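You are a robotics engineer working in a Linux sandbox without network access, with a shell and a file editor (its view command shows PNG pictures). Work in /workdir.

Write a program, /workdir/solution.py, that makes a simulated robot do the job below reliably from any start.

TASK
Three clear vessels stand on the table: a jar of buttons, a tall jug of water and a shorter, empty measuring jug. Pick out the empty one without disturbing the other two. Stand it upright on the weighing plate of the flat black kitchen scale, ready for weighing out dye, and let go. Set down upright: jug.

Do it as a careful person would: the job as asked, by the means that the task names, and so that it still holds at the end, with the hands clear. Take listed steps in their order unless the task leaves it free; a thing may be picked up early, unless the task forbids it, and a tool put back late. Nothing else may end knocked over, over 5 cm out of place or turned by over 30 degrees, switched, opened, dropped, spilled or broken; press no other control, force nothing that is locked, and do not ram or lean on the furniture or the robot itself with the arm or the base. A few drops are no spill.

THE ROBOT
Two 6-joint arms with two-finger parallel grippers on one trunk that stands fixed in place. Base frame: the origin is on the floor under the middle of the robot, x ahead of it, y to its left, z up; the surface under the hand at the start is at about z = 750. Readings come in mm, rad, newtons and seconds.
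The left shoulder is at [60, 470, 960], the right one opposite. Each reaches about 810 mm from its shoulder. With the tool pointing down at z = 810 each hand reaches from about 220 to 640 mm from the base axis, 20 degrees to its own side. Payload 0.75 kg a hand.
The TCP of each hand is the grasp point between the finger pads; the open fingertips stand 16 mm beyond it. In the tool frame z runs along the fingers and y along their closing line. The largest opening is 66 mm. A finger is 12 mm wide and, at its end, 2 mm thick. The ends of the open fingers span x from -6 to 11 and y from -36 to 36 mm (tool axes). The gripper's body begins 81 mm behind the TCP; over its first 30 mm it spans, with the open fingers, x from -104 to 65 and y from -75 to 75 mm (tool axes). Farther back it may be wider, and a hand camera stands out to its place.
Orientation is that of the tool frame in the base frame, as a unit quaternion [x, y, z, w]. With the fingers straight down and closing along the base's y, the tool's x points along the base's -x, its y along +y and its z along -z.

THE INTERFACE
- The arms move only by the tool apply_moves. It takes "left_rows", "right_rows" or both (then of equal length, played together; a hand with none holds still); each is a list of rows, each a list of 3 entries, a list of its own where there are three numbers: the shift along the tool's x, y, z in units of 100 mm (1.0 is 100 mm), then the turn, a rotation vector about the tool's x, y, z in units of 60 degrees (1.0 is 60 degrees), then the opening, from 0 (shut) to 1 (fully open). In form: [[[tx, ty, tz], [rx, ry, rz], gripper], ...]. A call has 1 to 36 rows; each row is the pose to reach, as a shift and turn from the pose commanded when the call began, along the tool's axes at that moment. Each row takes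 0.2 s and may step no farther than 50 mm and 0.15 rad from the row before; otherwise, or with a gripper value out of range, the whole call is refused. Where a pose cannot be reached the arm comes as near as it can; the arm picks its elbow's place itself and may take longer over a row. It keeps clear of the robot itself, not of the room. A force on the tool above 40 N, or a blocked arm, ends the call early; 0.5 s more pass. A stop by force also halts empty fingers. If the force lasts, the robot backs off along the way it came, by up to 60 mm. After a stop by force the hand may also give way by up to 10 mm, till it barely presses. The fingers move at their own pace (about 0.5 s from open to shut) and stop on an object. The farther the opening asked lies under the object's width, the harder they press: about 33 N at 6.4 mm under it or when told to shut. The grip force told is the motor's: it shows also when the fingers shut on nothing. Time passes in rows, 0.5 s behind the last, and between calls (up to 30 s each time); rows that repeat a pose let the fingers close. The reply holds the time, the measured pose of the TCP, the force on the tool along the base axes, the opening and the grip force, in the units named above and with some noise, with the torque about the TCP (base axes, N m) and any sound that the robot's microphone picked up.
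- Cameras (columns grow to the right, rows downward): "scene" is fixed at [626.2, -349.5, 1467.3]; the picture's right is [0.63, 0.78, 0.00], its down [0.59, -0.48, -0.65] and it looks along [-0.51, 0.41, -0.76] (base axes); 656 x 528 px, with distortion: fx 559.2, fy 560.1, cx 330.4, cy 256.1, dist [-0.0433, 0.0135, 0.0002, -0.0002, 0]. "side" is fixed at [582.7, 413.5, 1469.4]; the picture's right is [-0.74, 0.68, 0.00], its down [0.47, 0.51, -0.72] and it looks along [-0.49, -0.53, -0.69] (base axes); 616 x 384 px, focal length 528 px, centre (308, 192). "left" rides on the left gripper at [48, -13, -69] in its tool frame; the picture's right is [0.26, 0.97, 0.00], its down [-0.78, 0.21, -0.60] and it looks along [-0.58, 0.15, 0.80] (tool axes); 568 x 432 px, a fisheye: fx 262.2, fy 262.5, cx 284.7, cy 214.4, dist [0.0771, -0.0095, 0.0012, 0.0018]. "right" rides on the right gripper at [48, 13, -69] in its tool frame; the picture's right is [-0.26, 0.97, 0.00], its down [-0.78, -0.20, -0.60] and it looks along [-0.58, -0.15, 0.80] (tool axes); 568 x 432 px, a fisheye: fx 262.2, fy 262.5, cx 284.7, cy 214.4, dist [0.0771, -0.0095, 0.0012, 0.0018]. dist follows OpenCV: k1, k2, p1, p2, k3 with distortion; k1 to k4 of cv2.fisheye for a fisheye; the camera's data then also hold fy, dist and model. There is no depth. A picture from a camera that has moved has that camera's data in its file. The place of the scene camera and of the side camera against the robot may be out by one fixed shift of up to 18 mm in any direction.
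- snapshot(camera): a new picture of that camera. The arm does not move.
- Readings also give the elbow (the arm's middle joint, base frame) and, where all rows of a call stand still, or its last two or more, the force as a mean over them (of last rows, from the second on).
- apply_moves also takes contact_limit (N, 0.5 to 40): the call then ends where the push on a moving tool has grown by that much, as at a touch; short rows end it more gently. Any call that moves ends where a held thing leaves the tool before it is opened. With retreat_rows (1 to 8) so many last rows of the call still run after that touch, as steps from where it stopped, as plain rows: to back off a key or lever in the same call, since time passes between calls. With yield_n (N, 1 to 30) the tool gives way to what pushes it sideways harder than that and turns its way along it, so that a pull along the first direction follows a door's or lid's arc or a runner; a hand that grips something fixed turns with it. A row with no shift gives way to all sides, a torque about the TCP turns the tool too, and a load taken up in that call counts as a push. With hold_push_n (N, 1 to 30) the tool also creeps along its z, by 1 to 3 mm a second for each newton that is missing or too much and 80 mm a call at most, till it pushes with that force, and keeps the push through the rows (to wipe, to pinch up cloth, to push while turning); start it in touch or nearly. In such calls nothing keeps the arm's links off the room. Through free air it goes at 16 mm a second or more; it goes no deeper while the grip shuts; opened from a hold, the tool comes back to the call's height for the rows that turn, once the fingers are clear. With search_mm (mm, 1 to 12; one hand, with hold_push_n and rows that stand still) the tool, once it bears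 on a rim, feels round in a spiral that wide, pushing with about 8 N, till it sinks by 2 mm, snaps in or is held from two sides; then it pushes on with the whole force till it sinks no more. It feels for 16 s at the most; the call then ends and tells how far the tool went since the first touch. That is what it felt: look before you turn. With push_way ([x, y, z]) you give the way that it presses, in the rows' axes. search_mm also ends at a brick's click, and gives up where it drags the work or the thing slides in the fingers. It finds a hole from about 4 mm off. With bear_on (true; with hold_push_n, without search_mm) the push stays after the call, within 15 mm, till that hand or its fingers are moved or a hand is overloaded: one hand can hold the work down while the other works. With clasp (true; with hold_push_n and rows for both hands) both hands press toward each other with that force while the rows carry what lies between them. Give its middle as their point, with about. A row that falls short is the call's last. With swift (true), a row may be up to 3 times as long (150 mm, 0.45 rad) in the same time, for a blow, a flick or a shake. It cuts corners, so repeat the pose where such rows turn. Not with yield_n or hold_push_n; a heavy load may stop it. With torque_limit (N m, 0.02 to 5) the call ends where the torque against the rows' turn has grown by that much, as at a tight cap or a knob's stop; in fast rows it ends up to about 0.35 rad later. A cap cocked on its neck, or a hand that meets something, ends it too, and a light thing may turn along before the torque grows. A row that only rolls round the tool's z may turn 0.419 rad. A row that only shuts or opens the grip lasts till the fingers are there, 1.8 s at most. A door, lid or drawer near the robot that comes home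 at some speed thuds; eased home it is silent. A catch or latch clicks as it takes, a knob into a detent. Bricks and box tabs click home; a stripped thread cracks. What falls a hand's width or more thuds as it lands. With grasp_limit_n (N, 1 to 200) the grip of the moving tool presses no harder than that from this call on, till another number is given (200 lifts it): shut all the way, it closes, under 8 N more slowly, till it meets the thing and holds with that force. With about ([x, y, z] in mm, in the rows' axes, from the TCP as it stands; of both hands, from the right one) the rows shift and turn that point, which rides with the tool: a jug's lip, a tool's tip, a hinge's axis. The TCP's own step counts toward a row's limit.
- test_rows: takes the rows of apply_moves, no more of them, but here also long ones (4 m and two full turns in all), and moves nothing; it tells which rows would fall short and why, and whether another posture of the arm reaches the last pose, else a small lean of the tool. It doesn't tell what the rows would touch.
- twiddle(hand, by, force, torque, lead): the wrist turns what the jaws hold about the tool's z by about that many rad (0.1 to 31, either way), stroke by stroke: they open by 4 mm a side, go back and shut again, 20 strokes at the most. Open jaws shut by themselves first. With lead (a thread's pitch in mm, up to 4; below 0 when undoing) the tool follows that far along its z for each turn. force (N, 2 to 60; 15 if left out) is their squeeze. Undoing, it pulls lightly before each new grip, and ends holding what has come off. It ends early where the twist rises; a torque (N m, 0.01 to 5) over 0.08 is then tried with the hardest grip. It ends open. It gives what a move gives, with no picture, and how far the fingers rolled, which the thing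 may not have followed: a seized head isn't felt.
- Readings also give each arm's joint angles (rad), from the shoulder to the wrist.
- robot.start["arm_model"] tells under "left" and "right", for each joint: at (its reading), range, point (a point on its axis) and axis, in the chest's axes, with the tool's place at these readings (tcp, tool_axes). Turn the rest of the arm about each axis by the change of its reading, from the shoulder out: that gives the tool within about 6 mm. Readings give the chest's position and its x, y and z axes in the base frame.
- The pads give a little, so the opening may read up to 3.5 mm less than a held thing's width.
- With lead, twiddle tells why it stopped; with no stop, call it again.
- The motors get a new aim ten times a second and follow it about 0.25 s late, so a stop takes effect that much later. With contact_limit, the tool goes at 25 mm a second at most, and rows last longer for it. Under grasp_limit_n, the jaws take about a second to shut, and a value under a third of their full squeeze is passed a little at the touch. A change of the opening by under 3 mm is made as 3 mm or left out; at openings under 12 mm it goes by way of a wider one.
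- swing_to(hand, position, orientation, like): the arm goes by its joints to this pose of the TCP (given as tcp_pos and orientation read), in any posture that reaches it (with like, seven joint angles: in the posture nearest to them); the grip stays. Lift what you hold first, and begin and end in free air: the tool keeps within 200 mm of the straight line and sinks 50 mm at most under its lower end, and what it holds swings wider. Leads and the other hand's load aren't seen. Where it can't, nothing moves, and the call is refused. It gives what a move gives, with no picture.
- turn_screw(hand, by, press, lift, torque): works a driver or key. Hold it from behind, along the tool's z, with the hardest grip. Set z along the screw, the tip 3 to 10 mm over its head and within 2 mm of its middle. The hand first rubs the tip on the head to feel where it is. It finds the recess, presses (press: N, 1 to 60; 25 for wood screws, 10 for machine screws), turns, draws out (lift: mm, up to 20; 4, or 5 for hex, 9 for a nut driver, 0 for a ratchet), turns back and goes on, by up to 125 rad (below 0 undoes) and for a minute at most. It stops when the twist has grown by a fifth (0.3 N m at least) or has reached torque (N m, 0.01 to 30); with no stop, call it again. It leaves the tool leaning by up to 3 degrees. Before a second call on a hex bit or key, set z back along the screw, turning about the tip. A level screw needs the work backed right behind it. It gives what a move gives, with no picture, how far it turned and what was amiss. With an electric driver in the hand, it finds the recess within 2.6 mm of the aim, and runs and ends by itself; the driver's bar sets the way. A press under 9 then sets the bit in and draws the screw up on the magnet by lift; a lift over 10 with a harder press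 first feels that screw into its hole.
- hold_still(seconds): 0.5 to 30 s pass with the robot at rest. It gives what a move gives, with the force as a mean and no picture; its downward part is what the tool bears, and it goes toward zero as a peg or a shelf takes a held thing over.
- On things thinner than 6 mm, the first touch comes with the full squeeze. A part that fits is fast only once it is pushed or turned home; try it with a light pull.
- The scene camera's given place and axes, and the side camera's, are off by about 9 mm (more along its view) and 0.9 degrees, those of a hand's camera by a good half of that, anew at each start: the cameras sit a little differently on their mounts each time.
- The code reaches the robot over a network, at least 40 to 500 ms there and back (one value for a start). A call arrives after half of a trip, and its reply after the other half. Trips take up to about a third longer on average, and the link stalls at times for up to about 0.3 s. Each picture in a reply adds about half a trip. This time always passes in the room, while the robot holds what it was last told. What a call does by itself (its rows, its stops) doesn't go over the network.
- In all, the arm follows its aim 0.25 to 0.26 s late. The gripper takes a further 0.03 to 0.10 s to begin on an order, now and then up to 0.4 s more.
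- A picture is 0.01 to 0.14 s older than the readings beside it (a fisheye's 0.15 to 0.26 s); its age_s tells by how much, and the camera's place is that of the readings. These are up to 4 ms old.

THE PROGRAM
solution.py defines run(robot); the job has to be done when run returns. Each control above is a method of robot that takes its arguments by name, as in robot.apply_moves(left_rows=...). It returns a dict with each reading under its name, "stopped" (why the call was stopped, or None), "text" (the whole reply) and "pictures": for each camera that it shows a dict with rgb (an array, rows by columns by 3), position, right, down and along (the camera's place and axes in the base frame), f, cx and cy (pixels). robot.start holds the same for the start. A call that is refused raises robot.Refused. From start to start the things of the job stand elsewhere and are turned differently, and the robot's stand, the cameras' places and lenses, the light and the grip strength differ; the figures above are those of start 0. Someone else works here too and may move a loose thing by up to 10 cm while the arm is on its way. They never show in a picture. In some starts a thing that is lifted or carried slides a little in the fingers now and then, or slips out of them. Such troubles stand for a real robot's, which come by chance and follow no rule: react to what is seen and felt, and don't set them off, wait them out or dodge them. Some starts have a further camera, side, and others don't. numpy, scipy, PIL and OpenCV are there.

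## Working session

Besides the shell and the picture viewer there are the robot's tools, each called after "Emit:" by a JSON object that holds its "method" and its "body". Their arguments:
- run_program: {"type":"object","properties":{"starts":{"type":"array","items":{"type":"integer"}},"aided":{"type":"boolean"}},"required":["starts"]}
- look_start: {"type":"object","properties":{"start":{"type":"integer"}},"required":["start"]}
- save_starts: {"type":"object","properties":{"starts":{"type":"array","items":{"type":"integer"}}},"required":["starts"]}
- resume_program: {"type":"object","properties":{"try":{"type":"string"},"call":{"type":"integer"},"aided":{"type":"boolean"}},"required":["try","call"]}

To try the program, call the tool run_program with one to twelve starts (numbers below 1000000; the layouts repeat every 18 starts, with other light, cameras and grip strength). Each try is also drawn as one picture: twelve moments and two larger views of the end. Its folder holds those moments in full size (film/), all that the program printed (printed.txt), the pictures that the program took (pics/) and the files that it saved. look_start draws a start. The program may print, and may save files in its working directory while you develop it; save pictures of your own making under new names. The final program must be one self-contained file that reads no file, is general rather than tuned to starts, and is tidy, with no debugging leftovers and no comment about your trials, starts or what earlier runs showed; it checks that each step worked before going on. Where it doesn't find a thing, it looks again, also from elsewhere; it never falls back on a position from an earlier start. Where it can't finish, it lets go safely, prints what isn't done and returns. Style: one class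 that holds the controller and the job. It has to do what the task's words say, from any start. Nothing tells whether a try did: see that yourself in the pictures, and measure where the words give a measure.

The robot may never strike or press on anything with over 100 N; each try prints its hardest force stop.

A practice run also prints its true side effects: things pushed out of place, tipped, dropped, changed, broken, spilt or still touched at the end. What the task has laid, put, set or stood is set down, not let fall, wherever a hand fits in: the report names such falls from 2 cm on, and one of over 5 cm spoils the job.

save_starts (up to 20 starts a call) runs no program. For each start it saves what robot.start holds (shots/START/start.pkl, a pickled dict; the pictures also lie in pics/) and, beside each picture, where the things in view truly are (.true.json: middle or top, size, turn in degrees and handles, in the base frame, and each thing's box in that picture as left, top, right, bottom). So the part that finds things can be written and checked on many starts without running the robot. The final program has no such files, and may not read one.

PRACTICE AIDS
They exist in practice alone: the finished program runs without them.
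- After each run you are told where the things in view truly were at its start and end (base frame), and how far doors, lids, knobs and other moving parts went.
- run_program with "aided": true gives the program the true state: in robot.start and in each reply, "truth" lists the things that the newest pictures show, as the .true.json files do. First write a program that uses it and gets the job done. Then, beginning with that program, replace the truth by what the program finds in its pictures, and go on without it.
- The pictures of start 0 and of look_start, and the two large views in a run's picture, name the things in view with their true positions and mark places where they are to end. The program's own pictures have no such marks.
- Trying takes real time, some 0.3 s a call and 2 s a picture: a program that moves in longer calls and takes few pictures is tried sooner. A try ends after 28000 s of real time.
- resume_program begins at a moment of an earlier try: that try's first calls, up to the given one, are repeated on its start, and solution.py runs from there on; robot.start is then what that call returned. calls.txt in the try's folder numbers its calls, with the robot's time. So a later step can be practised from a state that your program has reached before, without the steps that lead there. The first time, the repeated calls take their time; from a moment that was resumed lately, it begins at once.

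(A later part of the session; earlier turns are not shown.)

```bash
cd /workdir && cat part_vision.py; cat part_dev.py part_drop.py
```

```text
"""Stand the empty measuring jug on the kitchen scale, leaving the jar and the water jug alone.

The things are found by fitting their outlines to the edges in the pictures.  The left hand pinches
the jug's wall and carries it low round the jar; the right hand's camera guides it onto the plate.
"""
from copy import copy
from itertools import product
from types import SimpleNamespace

import cv2
import numpy as np
from scipy import fft
from scipy.ndimage import gaussian_filter1d
from scipy.spatial.transform import Rotation

TABLE_Z = 750.0
UP = np.array([0.0, 0.0, 1.0])


def bearing(degrees):
    angle = np.radians(degrees)
    return np.stack([np.cos(angle), np.sin(angle), np.zeros_like(angle)], axis=-1)


def azimuth(vector):
    return np.degrees(np.arctan2(vector[1], vector[0]))


def wrap(degrees):
    return (degrees + 180) % 360 - 180


def apart(a, b):
    return float(np.hypot(a[0] - b[0], a[1] - b[1]))


# -------------------------------------------------------------------------------------------------
# Things (mm).  A pose is [x, y, z, tip about x, tip about y, yaw]: the middle of a thing's foot
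# and three angles in degrees.  Handles lie along a thing's +x, spouts and the display at its -x.
# Edges run anticlockwise round what they enclose.
# -------------------------------------------------------------------------------------------------
JUG_HEIGHT, JUG_RADIUS, JUG_FOOT, JUG_HANDLE = 145.0, 58.7, 49.5, 101.0
ON_ITS_SIDE = 86.0  # degrees that a lying jug is tipped
JAR_HEIGHT, JAR_RADIUS = 180.0, 50.0
PITCHER_HEIGHT, PITCHER_RADIUS = 210.0, 60.0
SCALE_HEIGHT, PLATE_OFFSET = 18.0, 18.0


def turn_of(pose):
    tip = cv2.Rodrigues(np.radians([pose[3], pose[4], 0.0]))[0]
    return tip @ cv2.Rodrigues(np.radians([0.0, 0.0, pose[5]]))[0]


def upright(pose):
    return pose * [1, 1, 1, 0, 0, 1]


def fallen(pose):
    """The pose of a jug that rests on the table tipped like this: leaning, or on its side."""
    tip = np.hypot(*pose[3:5]) + 1e-9
    rest = ON_ITS_SIDE if tip > 60 else tip
    return np.r_[pose[:2], TABLE_Z + JUG_FOOT * np.sin(np.radians(rest)), pose[3:5] * rest / tip, 0]


def placed(pose, points):
    return points @ turn_of(pose).T + pose[:3]


def ring(radius, z, spout=0.0, arc=(0, 360)):
    """A level circle or arc, drawn out to a spout at -x."""
    angle = np.arange(arc[0], arc[1] + 1, 3)
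    return bearing(angle) * (radius + spout * np.exp(-((angle[:, None] - 180) / 18) ** 2)) + z * UP


def rounded_box(length, width, corner, z, x=0.0):
    """A level rectangle with round corners."""
    half = np.array([length / 2 - corner, width / 2 - corner, 0])
    arcs = [ring(corner, z, arc=(a, a + 90)) + half * np.sign(bearing(a + 45))
            for a in range(0, 360, 90)]
    return np.vstack([*arcs, arcs[0][:1]]) + [x, 0, 0]


def edges(*lines, look="pale", signed=True, faint=1.0):
    """Edges that stand out in the named edge field, counting half at the strength faint.

    Signed edges count only where the field rises toward their inside.
    """
    return SimpleNamespace(lines=lines, look=look, order=1 if signed else 2, faint=faint)


def shape(top, lower=None, wall=None, lid=0.0, at_rest=upright, yaw_step=360, cell=2.0,
          levels=(-1.3, 0, 1.3)):
    """What a thing shows: level edges at its top and lower down, and the sides of its wall.

    wall holds a (radius, z) near its foot and near its top; lid is the depth of an opaque top;
    at_rest gives the likeliest pose near any other.  It is sought at every yaw_step, on a grid of
    this cell, and with the camera's height taken to be off by each of levels times its usual error.
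    """
    return SimpleNamespace(top=top, lower=lower, wall=wall, lid=lid, at_rest=at_rest,
                           yaw_step=yaw_step, cell=cell, levels=np.array(levels))


JUG_STRAP = np.array([(61, -10, 140), (94, -10, 140)])
JUG_RIM = edges(ring(JUG_RADIUS, JUG_HEIGHT, 11.5), JUG_STRAP, JUG_STRAP * [1, -1, 1], signed=False)
JUG_WALL = [(JUG_FOOT, 5), (57.5, 135)]
SHAPES = {
    "jug": shape(JUG_RIM, edges(ring(48, 3)), JUG_WALL, yaw_step=15),
    "jug on black": shape(edges(*JUG_RIM.lines, look="light", signed=False),
                          edges(ring(JUG_FOOT, 3), look="light"), JUG_WALL, yaw_step=15,
                          levels=(-2.6, -1.3, 0, 1.3, 2.6)),
    "jug's rim": shape(edges(JUG_RIM.lines[0], signed=False, faint=0.5), None,
                       [(53.5, 70), (57.8, 138)], yaw_step=15, cell=1.5,
                       levels=np.linspace(-2.5, 2.5, 7)),
    "fallen jug": shape(edges(ring(JUG_RADIUS, JUG_HEIGHT), signed=False),
                        edges(ring(48, 3), signed=False), JUG_WALL, at_rest=fallen),
    "jar": shape(edges(ring(49, JAR_HEIGHT - 2), look="light"), lid=21),
    "pitcher": shape(edges(ring(51, PITCHER_HEIGHT, 12), look="light", signed=False),
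                     edges(ring(53, 80), signed=False), [(59, 30), (51, 190)], yaw_step=20),
    "scale": shape(edges(rounded_box(218, 168, 16, SCALE_HEIGHT), look="dark"),
                   edges(rounded_box(26, 60, 1, SCALE_HEIGHT, -87), look="light", faint=3),
                   yaw_step=6, cell=4.0, levels=[0]),
}

# How far poses and cameras may be from what is expected of them (mm and degrees).
STANDING = np.array([200, 200, 0.5, 0.1, 0.1, 10])
HELD = np.array([200, 200, 2, 7, 7, 10])
FALLEN = np.array([200, 200, 1, 3, 3, 10])
HAND_CAMERA = np.array([6, 6, 6, 2.5, 2.5, 3.0])
FIXED_CAMERA = np.array([14, 14, 16, 0.8, 0.8, 0.6])
CHANCE = 0.38  # what a sighting may well score on mere clutter
SURE = 0.46  # what a sighting has to score to be trusted by itself


# -------------------------------------------------------------------------------------------------
# Pictures.  A view's fix is the shift and turn, laid out like a pose, that takes the camera from
# where it is said to be to where it truly is.
# -------------------------------------------------------------------------------------------------
def edge_fields(rgb):
    """Gradients of how pale, how dark and how light a picture is.

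    A clear wall hardly changes the brightness of the wood behind it, but it makes it paler; wood
    in shadow is nearly as dark as a black thing, but stays red.
    """
    colours = np.log(cv2.GaussianBlur(rgb.astype(np.float32), (0, 0), 1.1) + 10)
    mixes = {"pale": (-60, -80, 150), "dark": (-80, -10, 50), "light": (20, 20, 40)}
    return {look: np.dstack([cv2.Sobel(colours @ np.float32(mix), -1, k, 1 - k, scale=1 / 8)
                             for k in (1, 0)]) for look, mix in mixes.items()}


def make_view(picture, on_hand):
    u, _, vt = np.linalg.svd(np.array([picture[k] for k in ("right", "down", "along")], float).T)
    return SimpleNamespace(picture=picture, axes=u @ vt, position=np.array(picture["position"]),
                           edges=edge_fields(picture["rgb"]),
                           spread=HAND_CAMERA if on_hand else FIXED_CAMERA)


def project(view, points, fix=np.zeros(6)):
    """Pixels of base-frame points."""
    picture = view.picture
    local = (points - view.position - fix[:3]) @ (turn_of(fix) @ view.axes)
    x, y, z = local[..., 0], local[..., 1], local[..., 2]
    if picture.get("model") == "fisheye":
        radius = np.hypot(x, y) + 1e-9
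        theta = np.minimum(np.arctan2(radius, z), 1.6)
        gain = theta * np.polyval(np.r_[picture["dist"][::-1], 1], theta ** 2) / radius
        x, y = x * gain, y * gain
    else:
        k1, k2, p1, p2, k3 = picture.get("dist", np.zeros(5))
        x, y = x / np.maximum(z, 1), y / np.maximum(z, 1)
        r2 = np.minimum(x * x + y * y, 1.5)
        gain = 1 + r2 * (k1 + r2 * (k2 + r2 * k3))
        x, y = (x * gain + 2 * p1 * x * y + p2 * (r2 + 2 * x * x),
                y * gain + 2 * p2 * x * y + p1 * (r2 + 2 * y * y))
    return np.stack([picture["f"] * x + picture["cx"],
                     picture.get("fy", picture["f"]) * y + picture["cy"]], axis=-1)


def sample(image, pixels):
    pixels = np.clip(pixels, -10, 5000).astype(np.float32)
    return cv2.remap(image, pixels[..., 0], pixels[..., 1], cv2.INTER_LINEAR)


def evenly(line, measure, spacing):
    """Points and unit tangents along a line, evenly spaced along measure, an image of it."""
    run = np.r_[0, np.cumsum(np.linalg.norm(np.diff(measure, axis=0), axis=1))]
    knots = np.linspace(0, run[-1], int(np.clip(run[-1] / spacing, 1, 400)) + 1)
    even = np.column_stack([np.interp(knots, run, line[:, i]) for i in range(3)])
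    step = np.diff(even, axis=0)
    return even[:-1] + step / 2, step / (np.linalg.norm(step, axis=1, keepdims=True) + 1e-9)


def correlate(view, part, frame, yaws, grid, cell):
    """How well level edges fit a picture, by yaw and by place on a grid in the frame's plane."""
    points, tangents = map(np.vstack, zip(*[evenly(line, line, cell) for line in part.lines]))
    pixels = project(view, placed(frame, grid + UP * points[:, 2].mean()))
    slope = sample(view.edges[part.look], pixels)
    size = np.linalg.norm(slope, axis=2)
    inward = sum(unit * (np.gradient(pixels, axis=axis) * slope).sum(axis=2)
                 for axis, unit in ((0, 1), (1, 1j)))
    field = size / (size + 2 * part.faint) * np.exp(1j * part.order * np.angle(inward))
    spectrum = fft.fft2(field.astype(np.complex64), [fft.next_fast_len(n) for n in size.shape])
    is_round = np.ptp(np.hypot(points[:, 0], points[:, 1])) < 1
    scores = []
    for turn in np.exp(1j * np.radians([0] if is_round else yaws)):
        spot = np.round((points[:, 0] + 1j * points[:, 1]) * turn / cell)
        kernel = np.zeros_like(spectrum)
        np.add.at(kernel, (spot.real.astype(int), spot.imag.astype(int)),
                  ((1j * tangents[:, 0] - tangents[:, 1]) * turn) ** part.order)
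        scores.append(fft.ifft2(spectrum * fft.fft2(kernel).conj()).real / len(points))
    return np.array(scores)[:, :len(size), :size.shape[1]]


def steps_within(span, step):
    return step * np.arange(-(span // step), span // step + 1)


def clear_of(taken, places):
    """Which of these places are far enough from all taken poses for a vessel to be there."""
    free = np.ones(places.shape[:-1], bool)
    for pose in taken:
        free &= np.linalg.norm(places[..., :2] - pose[:2], axis=-1) > 90
    return free


def search(view, name, near, within, taken, spread):
    """The three likeliest poses of a thing within (x, y, yaw) of a pose, away from those taken.

    A camera that is a little askew makes an upright thing seem to tip, so the poses may tip.
    """
    form = SHAPES[name]
    top, lower, cell = form.top, form.lower, form.cell
    margin = np.linalg.norm(np.vstack(top.lines)[:, :2], axis=1).max() + 2 * cell
    xs, ys = (steps_within(within[k] + margin, cell) for k in (0, 1))
    grid = np.dstack(np.meshgrid(xs, ys, 0, indexing="ij"))
    frame, yaws = np.r_[near[:5], 0], near[5] + steps_within(within[2], form.yaw_step)
    scores = correlate(view, top, frame, yaws, grid, cell)
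    below = correlate(view, lower, frame, yaws, grid, cell) if lower else 0 * scores
    rise = top.lines[0][0, 2] - (lower or top).lines[0][0, 2]
    slack = int(rise * np.radians(2.8 * np.hypot(view.spread[3], spread[3])) / cell)
    window = np.ones((2 * slack + 1,) * 2, np.uint8)
    scores += 0.6 * np.array([cv2.dilate(level, window) for level in below])
    inside = np.all(np.abs(grid[..., :2]) <= within[:2], axis=2)
    scores[:, ~(inside & clear_of(taken, near[:3] + grid))] = -1
    poses, close = [], int(20 / cell)
    for _ in range(3):
        k, i, j = np.unravel_index(scores.argmax(), scores.shape)
        around = below[k % len(below), i - slack:i + slack + 1, j - slack:j + slack + 1]
        dx, dy = (np.array(np.unravel_index(around.argmax(), around.shape)) - slack) * cell
        tip = near[3:5] + np.degrees(np.array([dy, -dx]) / max(rise, 1))
        poses.append(np.r_[placed(frame, grid[i, j] + [dx, dy, 0]), tip, yaws[k]])
        block = scores[:, i - close:i + close, j - close:j + close]
        block[np.abs(wrap(yaws[:len(block)] - yaws[k])) < 50] = -1
        block *= 0.85
    return poses


def shown_parts(view, form, pose):
    """A thing's groups of edges as they show from a camera's place."""
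    eye = (view.position - pose[:3]) @ turn_of(pose)
    parts = [part for part in (form.top, form.lower) if part]
    if form.lid:
        rim = form.top.lines[0]
        facing = (rim - eye)[:, :2] * rim[:, :2]
        parts[0] = edges(rim - form.lid * UP * (facing.sum(axis=1, keepdims=True) < 0),
                         look=form.top.look)
    if form.wall:
        (r0, z0), (r1, z1) = form.wall
        cosine = (r0 + (r1 - r0) * (eye[2] - z0) / (z1 - z0)) / np.hypot(*eye[:2])
        if cosine < 0.6:
            sides = bearing(azimuth(eye) + np.degrees(np.arccos(cosine)) * np.array([-1, 1]))
            parts.append(edges(*[np.linspace(r0 * out + z0 * UP, r1 * out + z1 * UP, 12)
                                 for out in sides], look="light", signed=False))
    return parts


def probe(seen, offsets):
    """Lay a sighting's edges over its picture, and look along their normals at these offsets.

    Returns, by edge point and offset, how well an edge there agrees (0 to 1) and its strength.
    """
    def image(points):
        return project(seen.view, placed(seen.pose, points), seen.fix)

    rows = []
    for index, part in enumerate(shown_parts(seen.view, SHAPES[seen.name], seen.pose)):
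        pieces = [evenly(line, image(line), 3.0) for line in part.lines]
        points, tangents = map(np.vstack, zip(*pieces))
        pixels = image(points)
        normals = (image(points + 0.5 * tangents) - pixels)[:, ::-1] * [1, -1]
        normals /= np.linalg.norm(normals, axis=1, keepdims=True) + 1e-9
        slope = sample(seen.view.edges[part.look],
                       pixels[:, None] + offsets[:, None] * normals[:, None])
        size = np.linalg.norm(slope, axis=2) + 1e-6
        aligned = np.maximum(((slope * normals[:, None]).sum(axis=2) / size) ** part.order, 0)
        rows.append((points, pixels, normals, np.full(len(points), index),
                     aligned ** (8 // part.order) * size / (size + part.faint), size / part.faint))
    *laid, clear, size = map(np.concatenate, zip(*rows))
    seen.points, seen.pixels, seen.normals, seen.parts = laid
    return clear, size


def adjust(sightings, expected, spreads, rounds=6):
    """Poses of things and fixes of views that together fit the sightings' matched edge points.

    expected and spreads hold, by name, each thing's likely pose and how far it may be from that.
    Returns the poses by name and the fixes by id of view.
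    """
    views = {id(s.view): s.view for s in sightings}
    slot = {key: slice(6 * i, 6 * i + 6) for i, key in enumerate([*expected, *views])}
    prior = np.concatenate([*expected.values(), *[np.zeros(6) for _ in views]])
    stiffness = np.concatenate([*spreads.values(), *[v.spread for v in views.values()]]) ** -2.0
    state = prior.copy()
    for s in sightings[::-1]:
        state[slot[s.name]], state[slot[id(s.view)]] = s.pose, s.fix
    for k in range(rounds):
        hessian, gradient = np.diag(stiffness), stiffness * (state - prior)
        for s in sightings:
            index = np.r_[slot[s.name], slot[id(s.view)]]
            pixels = np.array([project(s.view, placed(x[:6], s.points), x[6:])
                               for x in state[index] + 0.01 * np.eye(13, 12, -1)])
            misses = ((pixels - s.pixels) * s.normals).sum(axis=2)
            slope = (misses[1:] - misses[0]) / 0.01
            weight = s.weights / (1 + (misses[0] / (1.0 + 2.0 ** (rounds - 2 - k))) ** 2)
            hessian[np.ix_(index, index)] += slope * weight @ slope.T
            gradient[index] += slope @ (weight * misses[0])
        state -= np.linalg.solve(hessian, gradient)
    return {name: state[slot[name]] for name in expected}, {key: state[slot[key]] for key in views}


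def track(view, name, pose, fix=np.zeros(6), spread=STANDING, reaches=(8, 5, 3, 2)):
    """Pull a thing's edges from a nearby pose onto those in the picture; returns the sighting."""
    seen = SimpleNamespace(view=view, name=name, pose=pose, fix=fix)
    for reach in reaches:
        offsets = np.arange(-reach, reach + 0.1, 0.25)
        clear, size = probe(seen, offsets)
        clear = gaussian_filter1d(clear * np.minimum(size, 30) ** 0.3, 1.5, axis=0)
        best = (clear * np.exp(-0.25 * (offsets / reach) ** 2)).argmax(axis=1)
        seen.pixels += offsets[best, None] * seen.normals
        seen.weights = 0.5 * np.minimum(clear.max(axis=1), 1) ** 2
        poses, fixes = adjust([seen], {name: SHAPES[name].at_rest(pose)}, {name: spread}, rounds=3)
        seen.pose, seen.fix = poses[name], fixes[id(view)]
    seen.score = rate(copy(seen))
    return seen


def rate(seen):
    """From 0 to 1, how fully a picture bears out a sighting; each of its parts has to show."""
    clear, size = probe(seen, np.array([-4, -1, 0, 1, 4]))
    on, off = size[:, 1:4].max(axis=1), size[:, [0, 4]].mean(axis=1)
    clear = clear[:, 1:4].max(axis=1) * np.clip(4 * on / (on + off) - 1.6, 0, 1)
    counts = np.bincount(seen.parts)
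    means = np.bincount(seen.parts, clear) / counts + 0.02
    strain = ((seen.fix / seen.view.spread) ** 2).sum()
    return np.prod(means ** (counts / counts.sum())) - 0.004 * strain


def score_of(seen):
    return seen.score


def evidence(sightings):
    return sum(seen.score - CHANCE for seen in sightings)


def candidates(view, name, near, within, taken=(), spread=STANDING):
    """Sightings of a thing in one view that are better than chance, best first."""
    found = []
    for level in SHAPES[name].levels:
        error = level * view.spread * [0, 0, 1, 0, 0, 0]
        found += [track(view, name, pose - error, -error, spread)
                  for pose in search(view, name, near + error, within, taken, spread)]
    return sorted((seen for seen in found if seen.score > CHANCE), key=score_of, reverse=True)


def best_turned(seen, span, spread):
    """The sighting at whichever yaw puts handle and spout best on the picture."""
    return max((track(seen.view, seen.name, seen.pose + [0, 0, 0, 0, 0, turn], seen.fix, spread)
                for turn in steps_within(span, 18)), key=score_of)


def find(views, name, near, within, taken=(), spread=STANDING):
    """The sightings, one a view and best first, of the place where the views most agree on a thing.

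    The list is empty if no place stands out clearly enough from chance.
    """
    by_view = [candidates(view, name, near, within, taken, spread) for view in views]
    groups = [[seen for found in by_view for seen in
               [s for s in found if apart(s.pose, lead.pose) < 55][:1]]
              for found in by_view for lead in found]
    best = max(groups, key=evidence, default=[])
    if evidence(best) < 0.08 + 0.01 * len(views):
        return []
    if SHAPES[name].wall:
        best = [best_turned(seen, within[2], spread) for seen in best]
    best.sort(key=score_of, reverse=True)
    return [s for s in best if abs(wrap(s.pose[5] - best[0].pose[5])) < 25]


def outline_fit(view, pose, shifts):
    """How well a tipped jug's outline, paler inside than out, fits a picture at each shift."""
    slopes, shifts = cv2.GaussianBlur(view.edges["pale"], (0, 0), 1.5), shifts.reshape(-1, 1, 3)
    middle = project(view, placed(pose, JUG_HEIGHT / 2 * UP) + shifts)
    lines = [evenly(line, line, 14)[0] for part in shown_parts(view, SHAPES["fallen jug"], pose)
             for line in part.lines]
    fits = []
    for line in lines:
        pixels = project(view, placed(pose, line) + shifts)
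        along, slope = np.gradient(pixels, axis=1), sample(slopes, pixels)
        size = np.linalg.norm(slope, axis=2) + 1e-6
        askew = (along * slope).sum(axis=2) / size / (np.linalg.norm(along, axis=2) + 1e-9)
        inward = np.where(((middle - pixels) * slope).sum(axis=2) > 0, 1, 0.3)
        fits.append(((1 - askew ** 2) ** 8 * inward * size / (size + 1)).mean(axis=1) + 0.03)
    return np.exp(np.average(np.log(fits), axis=0, weights=[len(line) for line in lines]))


def find_fallen(views, near, taken):
    """The sightings, best first, of a jug that leans or lies near a place; none if it stands."""
    grid = np.dstack(np.meshgrid(*(near[k] + steps_within(170, 5) for k in (0, 1)), 0))
    free, slack = clear_of(taken, grid), cv2.getStructuringElement(cv2.MORPH_ELLIPSE, (11, 11))
    best = SimpleNamespace(total=-1)
    for tip, count in ((0, 1), (12, 10), (24, 18), (36, 27), (ON_ITS_SIDE, 45)):
        for axis in bearing(np.arange(count) * 360 / count):
            pose = fallen(np.r_[0, 0, 0, tip * axis])
            pose[:2] = -placed(pose, JUG_HEIGHT / 2 * UP)[:2]
            fits = [outline_fit(view, pose, grid).reshape(free.shape) * free for view in views]
            total = sum(np.maximum(cv2.dilate(fit, slack) - 0.25, 0) for fit in fits)
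            if total.max() > best.total:
                best = SimpleNamespace(total=total.max(), tip=tip, pose=pose, fits=fits,
                                       middle=grid.reshape(-1, 3)[total.argmax()])
    close = np.linalg.norm(grid - best.middle, axis=2) < 28
    found = [track(view, "fallen jug", best.pose + np.r_[grid[close][fit[close].argmax()], 0, 0, 0],
                   spread=FALLEN) for view, fit in zip(views, best.fits) if fit[close].max() > 0.3]
    found = sorted((seen for seen in found if seen.score > CHANCE), key=score_of, reverse=True)
    return found if best.tip and evidence(found) > 0.25 else []


def fit_together(found, spreads):
    """The poses that fit all views' sightings of several things at once, keyed like found.

    spreads holds, by a shape's name, how far it may be from its pose at rest.
    """
    leads = [group[0] for group in found.values()]
    poses, _ = adjust([seen for group in found.values() for seen in group],
                      {seen.name: SHAPES[seen.name].at_rest(seen.pose) for seen in leads},
                      {seen.name: spreads.get(seen.name, STANDING) for seen in leads}, rounds=8)
    return dict(zip(found, poses.values()))


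# ======== development logging only ========
import pickle, builtins, sys, time as _time
np.set_printoptions(suppress=True, linewidth=220, precision=1)
LOG, PICS, TRUTH, SHORT = [], [], {}, []
def print(*a):
    LOG.append('## ' + ' '.join(str(x) for x in a)); SHORT.extend([] if 'slipped' in LOG[-1] and SHORT and SHORT[-1].startswith('DROP') else [LOG[-1][3:60].replace('Setback: ', '')])
def _stage():
    f = sys._getframe(2); names = []
    while f:
        if f.f_code.co_name not in ('run', 'move_jug', 'right_jug', '_w', 'view', 'move', '<listcomp>') and isinstance(f.f_locals.get('self'), JugToScale): names.append(f.f_code.co_name)
        f = f.f_back
    return '.'.join(names[::-1])
_J0 = []
def _jar():
    t = TRUTH.get('button jar')
    if not t: return ''
    c = np.array(t['centre'])
    if not _J0: _J0.append(c)
    return f" JAR{c - _J0[0]}t{t['tilt']}" if np.abs(c - _J0[0]).max() > 0.5 else ''
def _jug():
    t = TRUTH.get('dye jug')
    if not t: return ''
    return f"JUG {np.array(t['centre']) - 14.5 * bearing(t['yaw']) - 72 * UP} y{t['yaw']:.0f} t{t['tilt']}" + _jar()
class _Spy:
    def __init__(s, r): s.r = r; s.start = r.start; s.last = r.start; s.up(r.start)
    def up(s, o):
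        for t in o.get('truth', []): TRUTH[t['name']] = t
    def __getattr__(s, n): return getattr(s.r, n)
    def snapshot(s, camera):
        o = s.r.snapshot(camera=camera); s.up(o); PICS.append((camera, o, s.last, _stage())); LOG.append(f'   pic {len(PICS)-1} {camera} {_jug()}'); return o
    def apply_moves(s, **k):
        h = 'left' if 'left_rows' in k else 'right'; rows = k[h + '_rows']
        p0 = np.array(s.last[h + '_tcp_pos']); R0 = Rotation.from_quat(s.last[h + '_orientation'])
        want = p0 + R0.apply(np.array(rows[-1][0]) * 100); Rw = R0 * Rotation.from_rotvec(np.array(rows[-1][1]) * np.pi / 3)
        o = s.r.apply_moves(**k); s.up(o); s.last = o
        extra = [l for l in o['text'].split('\n') if not l.startswith(('left_', 'right_', 'time', 'chest', 'left joints', 'right joints'))]
        er = (Rotation.from_quat(o[h + '_orientation']) * Rw.inv()).as_rotvec(degrees=True)
        LOG.append(f"{o['time']:.1f} {h[0]} {_stage()} n{len(rows)} {want.round()} e{np.array(o[h+'_tcp_pos'])-want} r{er} F{np.round(o[h+'_wrist_force'])} w{o[h+'_width']} g{o[h+'_grasp_force']} q{np.round(o[h+'_joint angles'],1)[[1,3,4,5,6]]} {_jug()} {o['stopped'] or ' '.join(extra)}")
        return o
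def _watch(name, show, owner=None):
    f = getattr(owner, name) if owner else globals()[name]
    def _w(*a, **k):
        t = _time.process_time(); r = f(*a, **k); LOG.append(f'   {name} [{_time.process_time()-t:.1f}s] {show(r, a)}'); return r
    setattr(owner, name, _w) if owner else globals().__setitem__(name, _w)
_watch('find', lambda r, a: a[1] + ' ' + ' | '.join(f'v{[id(v) for v in a[0]].index(id(s.view))} {s.score:.2f} {s.pose[[0,1,5]].round()}' for s in r))
_watch('fit_together', lambda r, a: ' '.join(f'{k} {v}' for k, v in r.items()))
_watch('plan_carry', lambda r, a: r and f'tilt {r.tilt} h {r.headings.round()} gap {r.gap:.0f} reach 0 bend 0 lift {r.feet[0,2]-750} rad {apart(r.feet[len(r.feet)//2], a[0]["jar"]):.0f} cost {r.cost:.0f}')
_watch('find_fallen', lambda r, a: ' | '.join(f'v{[id(v) for v in a[0]].index(id(s.view))} {s.score:.2f} {s.pose[[0,1,3,4]].round()}' for s in r))
_watch('plan_righting', lambda r, a: f'{len(r)} ways')
_watch('can_follow', lambda r, a: r, JugToScale)
_watch('jug_under_hand', lambda r, a: r, JugToScale)
_watch('held_jug_and_plate', lambda r, a: r and f'off {(r[0]-r[1])[:3]} tip {r[0][3:5]}', JugToScale)
def run(robot):
    try: JugToScale(_Spy(robot)).run()
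    finally:
        LOG.append('TRUE ' + _jug() + ' pan ' + str(TRUTH.get('kitchen scale pan', {}).get('top')))
        pickle.dump(PICS, open('log.pkl', 'wb')); open('log.txt', 'w').write('\n'.join(LOG) + '\n'); builtins.print(' / '.join(SHORT))

# ======== practice harness: let the jug slide out at random moments of the carry ========
import random as _random, os as _os
_rng = _random.Random(_os.urandom(8))
_DROPS = [6]
JugToScale.ATTEMPTS = 12
_apply = _Spy.apply_moves
_armed = [None]
def _dropping(s, **k):
    f = sys._getframe(1); names = []
    while f: names.append(f.f_code.co_name); f = f.f_back
    if 'pinch' in names: _armed[0] = _rng.choice([1, 2, 2, 2, 3, 3, 4, 5]) if _DROPS[0] else None
    if 'carry' in names and _armed[0]:
        _armed[0] -= 1
        if _armed[0] == 0:
            _DROPS[0] -= 1
            k['left_rows'] = k['left_rows'] + [k['left_rows'][-1]] * 6
            o = _apply(s, grasp_limit_n=1, **k); how = 'weak'
            if o['left_width'] > 0.8:
                o = _apply(s, left_rows=[[[0, 0, 0], [0, 0, 0], 0.25]] * 4); how = 'open'
            o = _apply(s, left_rows=[[[0, 0, 0], [0, 0, 0], 0]] * 8, grasp_limit_n=200)
            for c in ('scene', 'right'): s.up(s.r.snapshot(camera=c))
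            LOG.append(f"DROP {how} at {np.round(o['left_tcp_pos'])} {_jug()}"); SHORT.append(f"DROP t{TRUTH['dye jug']['tilt']}")
            _armed[0] = None
            if TRUTH['dye jug']['tilt'] > 5: _DROPS[0] = 0
            return o
    return _apply(s, **k)
_Spy.apply_moves = _dropping
```

```bash
cd /workdir && ls runs/029_start237 runs/029_start237/film; cat runs/029_start237/printed.txt | head -60; wc -l runs/029_start237/log.txt
```

```text
runs/029_start237:
calls.txt
film
film.png
log.pkl
log.txt
pics
printed.txt
solution.py

runs/029_start237/film:
00_0s.png
01_57s.png
02_72s.png
03_127s.png
04_174s.png
05_243s.png
06_291s.png
07_400s.png
08_458s.png
09_603s.png
10_676s.png
11_713s.png
DROP t0 / the fingers shut on nothing. / DROP t0 / DROP t0 / DROP t0 / DROP t0 / DROP t0 / the arm could not follow the route. / Done: the empty jug stands on the weighing plate.
436 runs/029_start237/log.txt
```

```bash
cd /workdir && grep -n -E "JAR|##|DROP|plan_carry|fit_together|force|stopp" runs/029_start237/log.txt | sed -E 's/ q\[[^]]*\]//; s/ +/ /g; s/\[ /[/g' | cut -c1-230 | awk 'NR<70'
```

```text
16: fit_together [0.1s] jug [249.8 156.8 749.9 0.1 -0.1 24.5] jar [338.8 -9.8 751.1 0. 0. 3.5] pitcher [336.3 370.8 749.4 -0. 0. -0.5] scale [317.5 -193.1 749.5 0. 0.1 0.1]
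17: plan_carry [0.6s] tilt 50.0 h [20. -2. -24. -46. -63. -67. -71. -76. -82. -87.] gap 20 reach 0 bend 0 lift 85.0 rad 161 cost 590
30:57.2 l carry.reach n9 [285. 109. 960.] e[0.6 -0.8 3. ] r[-0.2 -0.1 -0.3] F[-1. 4. -0.] w0.0 g14.6 JUG [288.6 125.6 750. ] y22 t0 stopped in row 5 (left hand): the held thing left the tool; the commanded pose is now the measured
32:DROP weak at [285. 108. 963.] JUG [288.6 125.6 750. ] y22 t0
33:## Setback: the jug slipped out of the fingers.
49: fit_together [0.1s] jug [286.4 117.7 750.3 0.1 -0.1 24.4] jar [340.3 -17.4 751.1 -0. 0. 5.9] pitcher [339. 363.8 749.2 -0. 0. -0.3] scale [319.5 -199.9 749.5 0.1 0.1 0. ]
50: plan_carry [0.7s] tilt 45.0 h [-135. -113. -91. -69. -66. -69. -74. -78. -83. -89.] gap 20 reach 0 bend 0 lift 85.0 rad 160 cost 1028
62:## Setback: the fingers shut on nothing.
78: fit_together [0.1s] jug [374.5 154.6 751. 0. -0.2 23.2] jar [338.6 -17.8 750.6 -0. 0. 3.1] pitcher [335.7 364.7 748.8 0. 0.1 -1. ] scale [316.5 -200. 749.5 0. 0.1 0.2]
79: plan_carry [0.6s] tilt 50.0 h [-20. -42. -63. -67. -71. -76. -82. -88.] gap 15 reach 0 bend 0 lift 85.0 rad 160 cost 1218
96:DROP open at [371. 97. 964.] JUG [371.5 122.8 750. ] y21 t0
97:## Setback: the jug slipped out of the fingers.
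113: fit_together [0.1s] jug [369.2 114.8 750.5 0. -0.2 24. ] jar [339.3 -17.9 750.7 -0. 0. 5.2] pitcher [336.8 364.3 749.3 -0.1 0.1 -0.3] scale [318. -199.7 749.5 0.1 0.1 0.2]
114: plan_carry [0.6s] tilt 50.0 h [-120. -98. -76. -67. -71. -76. -82. -88.] gap 15 reach 0 bend 0 lift 85.0 rad 160 cost 996
126:228.5 l carry.reach n13 [315. 133. 960.] e[-2.6 0.7 -17.3] r[1.4 1.9 -0.1] F[-3. -0. -2.] w0.0 g24.9 JUG [301.7 131.5 750. ] y10 t0 stopped in row 13 (left hand): the held thing left the tool; the commanded pose is now the mea
128:DROP weak at [312. 133. 943.] JUG [301.7 131.5 750. ] y10 t0
130:## Setback: the jug slipped out of the fingers.
146: fit_together [0.1s] jug [299.5 124.5 750.7 0.1 -0.2 12.6] jar [340. -16.8 750.8 -0. 0. 6.6] pitcher [337.6 364.6 748.9 -0. 0.1 -0.1] scale [318.4 -199. 749.5 0.1 0.1 0.2]
147: plan_carry [0.7s] tilt 45.0 h [-25. -47. -63. -64. -68. -72. -78. -83. -89.] gap 23 reach 0 bend 0 lift 85.0 rad 163 cost 1047
161:287.9 l carry.reach n4 [288. 71. 945.] e[-0.8 0.3 -0.4] r[-0.2 0.3 0.3] F[-1. 3. -1.] w16.3 g0.0 JUG [292.6 89.5 750. ] y6 t0 JAR[-1. 0. 0.]t0 
162:290.4 l carry.reach n8 [287. 71. 945.] e[-0.1 0.4 0.3] r[0.2 -0.2 0.1] F[-1. 5. -1.] w0.0 g22.9 JUG [292.6 89.5 750. ] y6 t0 JAR[-1. 0. 0.]t0 
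163:DROP open at [287. 72. 945.] JUG [292.6 89.5 750. ] y6 t0 JAR[-1. 0. 0.]t0
164:292.2 l carry.reach n3 [289. 71. 960.] e[1. -1.7 0.9] r[-0.3 -0.3 -0.4] F[0. -5. -6.] w0.0 g22.9 JUG [292.6 89.5 750. ] y6 t0 JAR[-1. 0. 0.]t0 
165:## Setback: the jug slipped out of the fingers.
166:293.9 l withdraw n5 [290. 69. 973.] e[-0.9 -1. -1.1] r[-0.1 0.1 -0.4] F[1. -1. -10.] w66.0 g0.0 JUG [292.6 89.5 750. ] y6 t0 JAR[-1. 0. 0.]t0 
167:295.6 l withdraw.reach n5 [290. 69. 1021.] e[-0.4 0.2 1.5] r[0.1 -0.2 -0.3] F[1. -1. -9.] w66.0 g0.1 JUG [292.6 89.5 750. ] y6 t0 JAR[-1. 0. 0.]t0 
168:297.2 l withdraw.reach n5 [244. 90. 1086.] e[0.6 0.3 -0.8] r[-0.2 -0.3 0.3] F[3. -2. -9.] w66.0 g0.0 JUG [292.6 89.5 750. ] y6 t0 JAR[-1. 0. 0.]t0 
169:300.7 l survey.view_from.reach n14 [300. 390. 1150.] e[-3.5 6.5 5.2] r[-2.4 -0.3 0.1] F[-10. 1. -12.] w66.0 g0.0 JUG [292.6 89.5 750. ] y6 t0 JAR[-1. 0. 0.]t0 
170: pic 45 left JUG [292.6 89.5 750. ] y6 t0 JAR[-1. 0. 0.]t0
171:303.4 l survey.view_from.reach n9 [290. 210. 1150.] e[0.3 -0.2 -2.9] r[0.2 0.2 -0.1] F[-9. 12. -12.] w66.0 g0.1 JUG [292.6 89.5 750. ] y6 t0 JAR[-1. 0. 0.]t0 
172: pic 46 left JUG [292.6 89.5 750. ] y6 t0 JAR[-1. 0. 0.]t0
173: pic 47 right JUG [292.6 89.5 750. ] y6 t0 JAR[-1. 0. 0.]t0
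174: pic 48 scene JUG [292.6 89.5 750. ] y6 t0 JAR[-1. 0. 0.]t0
175: pic 49 side JUG [292.6 89.5 750. ] y6 t0 JAR[-1. 0. 0.]t0
181: fit_together [0.1s] jug [290.9 81.4 750.6 0. -0.2 9.3] jar [340. -17.7 751. -0. 0. 2.4] pitcher [338.5 364.4 748.9 -0. 0. 1.1] scale [319.7 -199.5 749.4 0.1 0.1 0.1]
182: plan_carry [0.6s] tilt 45.0 h [-30. -52. -64. -63. -65. -69. -73. -78. -83. -89.] gap 21 reach 0 bend 0 lift 85.0 rad 161 cost 1156
183:323.5 r watch_scale.reach n2 [393. -350. 1057.] e[-1.5 0.2 1. ] r[-0.2 -0.2 0.1] F[-11. -0. -5.] w66.0 g0.1 JUG [292.6 89.5 750. ] y6 t0 JAR[-1. 0. 0.]t0 
184:326.4 l approach.reach n11 [195. 73. 994.] e[4.5 0.7 3. ] r[0. -0. 0.5] F[0. -2. 7.] w66.0 g0.0 JUG [292.6 89.5 750. ] y6 t0 JAR[-1. 0. 0.]t0 
185: pic 50 left JUG [292.6 89.5 750. ] y6 t0 JAR[-1. 0. 0.]t0
186: pic 51 left JUG [292.6 89.5 750. ] y6 t0 JAR[-1. 0. 0.]t0
188:328.9 l approach.reach n4 [226. 57. 948.] e[-1.8 -0.5 0.1] r[-0.3 -0.2 0.1] F[-1. -1. 7.] w66.0 g0.0 JUG [292.6 89.5 750. ] y6 t0 JAR[-1. 0. 0.]t0 
189: pic 52 left JUG [292.6 89.5 750. ] y6 t0 JAR[-1. 0. 0.]t0
190: pic 53 left JUG [292.6 89.5 750. ] y6 t0 JAR[-1. 0. 0.]t0
192:334.7 l pinch n13 [275. 29. 876.] e[-0.9 3.2 -4.5] r[0.8 -0. -0.3] F[-5. 12. 5.] w66.0 g0.0 JUG [292.6 89.5 750. ] y6 t0 JAR[-1. 0. 0.]t0 
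193:335.8 l pinch n2 [275. 29. 876.] e[0.6 1.2 -2.4] r[0.4 0.1 -0.1] F[-1. 10. 1.] w66.0 g0.2 JUG [292.6 89.5 750. ] y6 t0 JAR[-1. 0. 0.]t0 
194:337.5 l pinch.set_grip n3 [276. 30. 873.] e[-0.1 0.2 -0.1] r[-0.1 0.3 0.6] F[-2. 11. 1.] w7.1 g32.5 JUG [291.5 82. 752. ] y4 t1 JAR[-3. -5. 1.]t2 
195:340.0 l carry.reach n7 [275. 29. 960.] e[0.5 -0. -16.4] r[1.8 0.2 -0.2] F[-1. 4. -1.] w0.0 g25.3 JUG [303.9 83.3 750. ] y-13 t0 JAR[-4. -10. 0.]t0 stopped in row 7 (left hand): the held thing left the tool; the commanded pose 
196:341.2 l carry.reach n3 [275. 29. 960.] e[-0.2 -0. -13.1] r[1.4 0.4 -0.3] F[2. -7. -8.] w0.0 g25.0 JUG [303.9 83.3 750. ] y-13 t0 JAR[-4. -10. 0.]t0 
197:## Setback: the jug slipped out of the fingers.
198:342.9 l withdraw n5 [275. 29. 959.] e[-0.8 1.4 -2.3] r[-0.1 0. -0.1] F[0. -1. -9.] w66.0 g0.0 JUG [303.9 83.3 750. ] y-13 t0 JAR[-4. -10. 0.]t0 
199:344.6 l withdraw.reach n5 [275. 29. 1007.] e[0.6 -0.2 0.4] r[0.2 -0.2 0.3] F[1. -1. -9.] w66.0 g0.0 JUG [303.9 83.3 750. ] y-13 t0 JAR[-4. -10. 0.]t0 
200:346.3 l withdraw.reach n5 [232. 54. 1072.] e[-1. 0.1 0.4] r[-0.1 -0.3 0.1] F[2. -3. -9.] w66.0 g0.0 JUG [303.9 83.3 750. ] y-13 t0 JAR[-4. -10. 0.]t0 
201:350.1 l survey.view_from.reach n16 [300. 390. 1150.] e[0.2 5.5 3.8] r[-2.7 -0.1 -0.3] F[-10. 2. -12.] w66.0 g0.1 JUG [303.9 83.3 750. ] y-13 t0 JAR[-4. -10. 0.]t0 
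202: pic 54 left JUG [303.9 83.3 750. ] y-13 t0 JAR[-4. -10. 0.]t0
203:352.9 l survey.view_from.reach n9 [290. 210. 1150.] e[0.3 1.4 -1.9] r[0.6 0.1 0.2] F[-9. 11. -12.] w66.0 g0.1 JUG [303.9 83.3 750. ] y-13 t0 JAR[-4. -10. 0.]t0 
204: pic 55 left JUG [303.9 83.3 750. ] y-13 t0 JAR[-4. -10. 0.]t0
205: pic 56 right JUG [303.9 83.3 750. ] y-13 t0 JAR[-4. -10. 0.]t0
206: pic 57 scene JUG [303.9 83.3 750. ] y-13 t0 JAR[-4. -10. 0.]t0
207: pic 58 side JUG [303.9 83.3 750. ] y-13 t0 JAR[-4. -10. 0.]t0
213: fit_together [0.1s] jug [303. 76.2 750.5 0. -0.2 -10.9] jar [337.2 -27.2 750.8 -0. -0. 3.9] pitcher [338.5 363.9 749.4 -0.1 0.1 1.7] scale [320. -199.2 749.3 0.1 0.1 0.2]
214: plan_carry [0.6s] tilt 45.0 h [-45. -67. -64. -65. -68. -73. -78. -83. -89.] gap 25 reach 0 bend 0 lift 85.0 rad 164 cost 1192
215:377.4 r watch_scale.reach n2 [393. -349. 1057.] e[-1.1 -0.4 0.7] r[-0. -0.1 0. ] F[-8. -1. -4.] w66.0 g0.0 JUG [303.9 83.3 750. ] y-13 t0 JAR[-4. -10. 0.]t0 
216:380.7 l approach.reach n13 [208. 93. 994.] e[2.3 0.3 2.6] r[-0.3 -0.1 0.5] F[0. 0. 7.] w66.0 g0.1 JUG [303.9 83.3 750. ] y-13 t0 JAR[-4. -10. 0.]t0 
217: pic 59 left JUG [303.9 83.3 750. ] y-13 t0 JAR[-4. -10. 0.]t0
218: pic 60 left JUG [303.9 83.3 750. ] y-13 t0 JAR[-4. -10. 0.]t0
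220:383.4 l approach.reach n4 [233. 69. 948.] e[-2.2 3.1 -3.5] r[0.7 -0.1 -0.3] F[-4. 11. 2.] w66.0 g0.1 JUG [303.9 83.3 750. ] y-13 t0 JAR[-4. -10. 0.]t0 
221: pic 61 left JUG [303.9 83.3 750. ] y-13 t0 JAR[-4. -10. 0.]t0
222: pic 62 left JUG [303.9 83.3 750. ] y-13 t0 JAR[-4. -10. 0.]t0
224:389.3 l pinch n13 [274. 30. 875.] e[-0.5 -1.1 -0.1] r[-0.1 0.1 -0.2] F[-5. 12. 4.] w66.0 g0.1 JUG [303.9 83.3 750. ] y-13 t0 JAR[-4. -10. 0.]t0 
```

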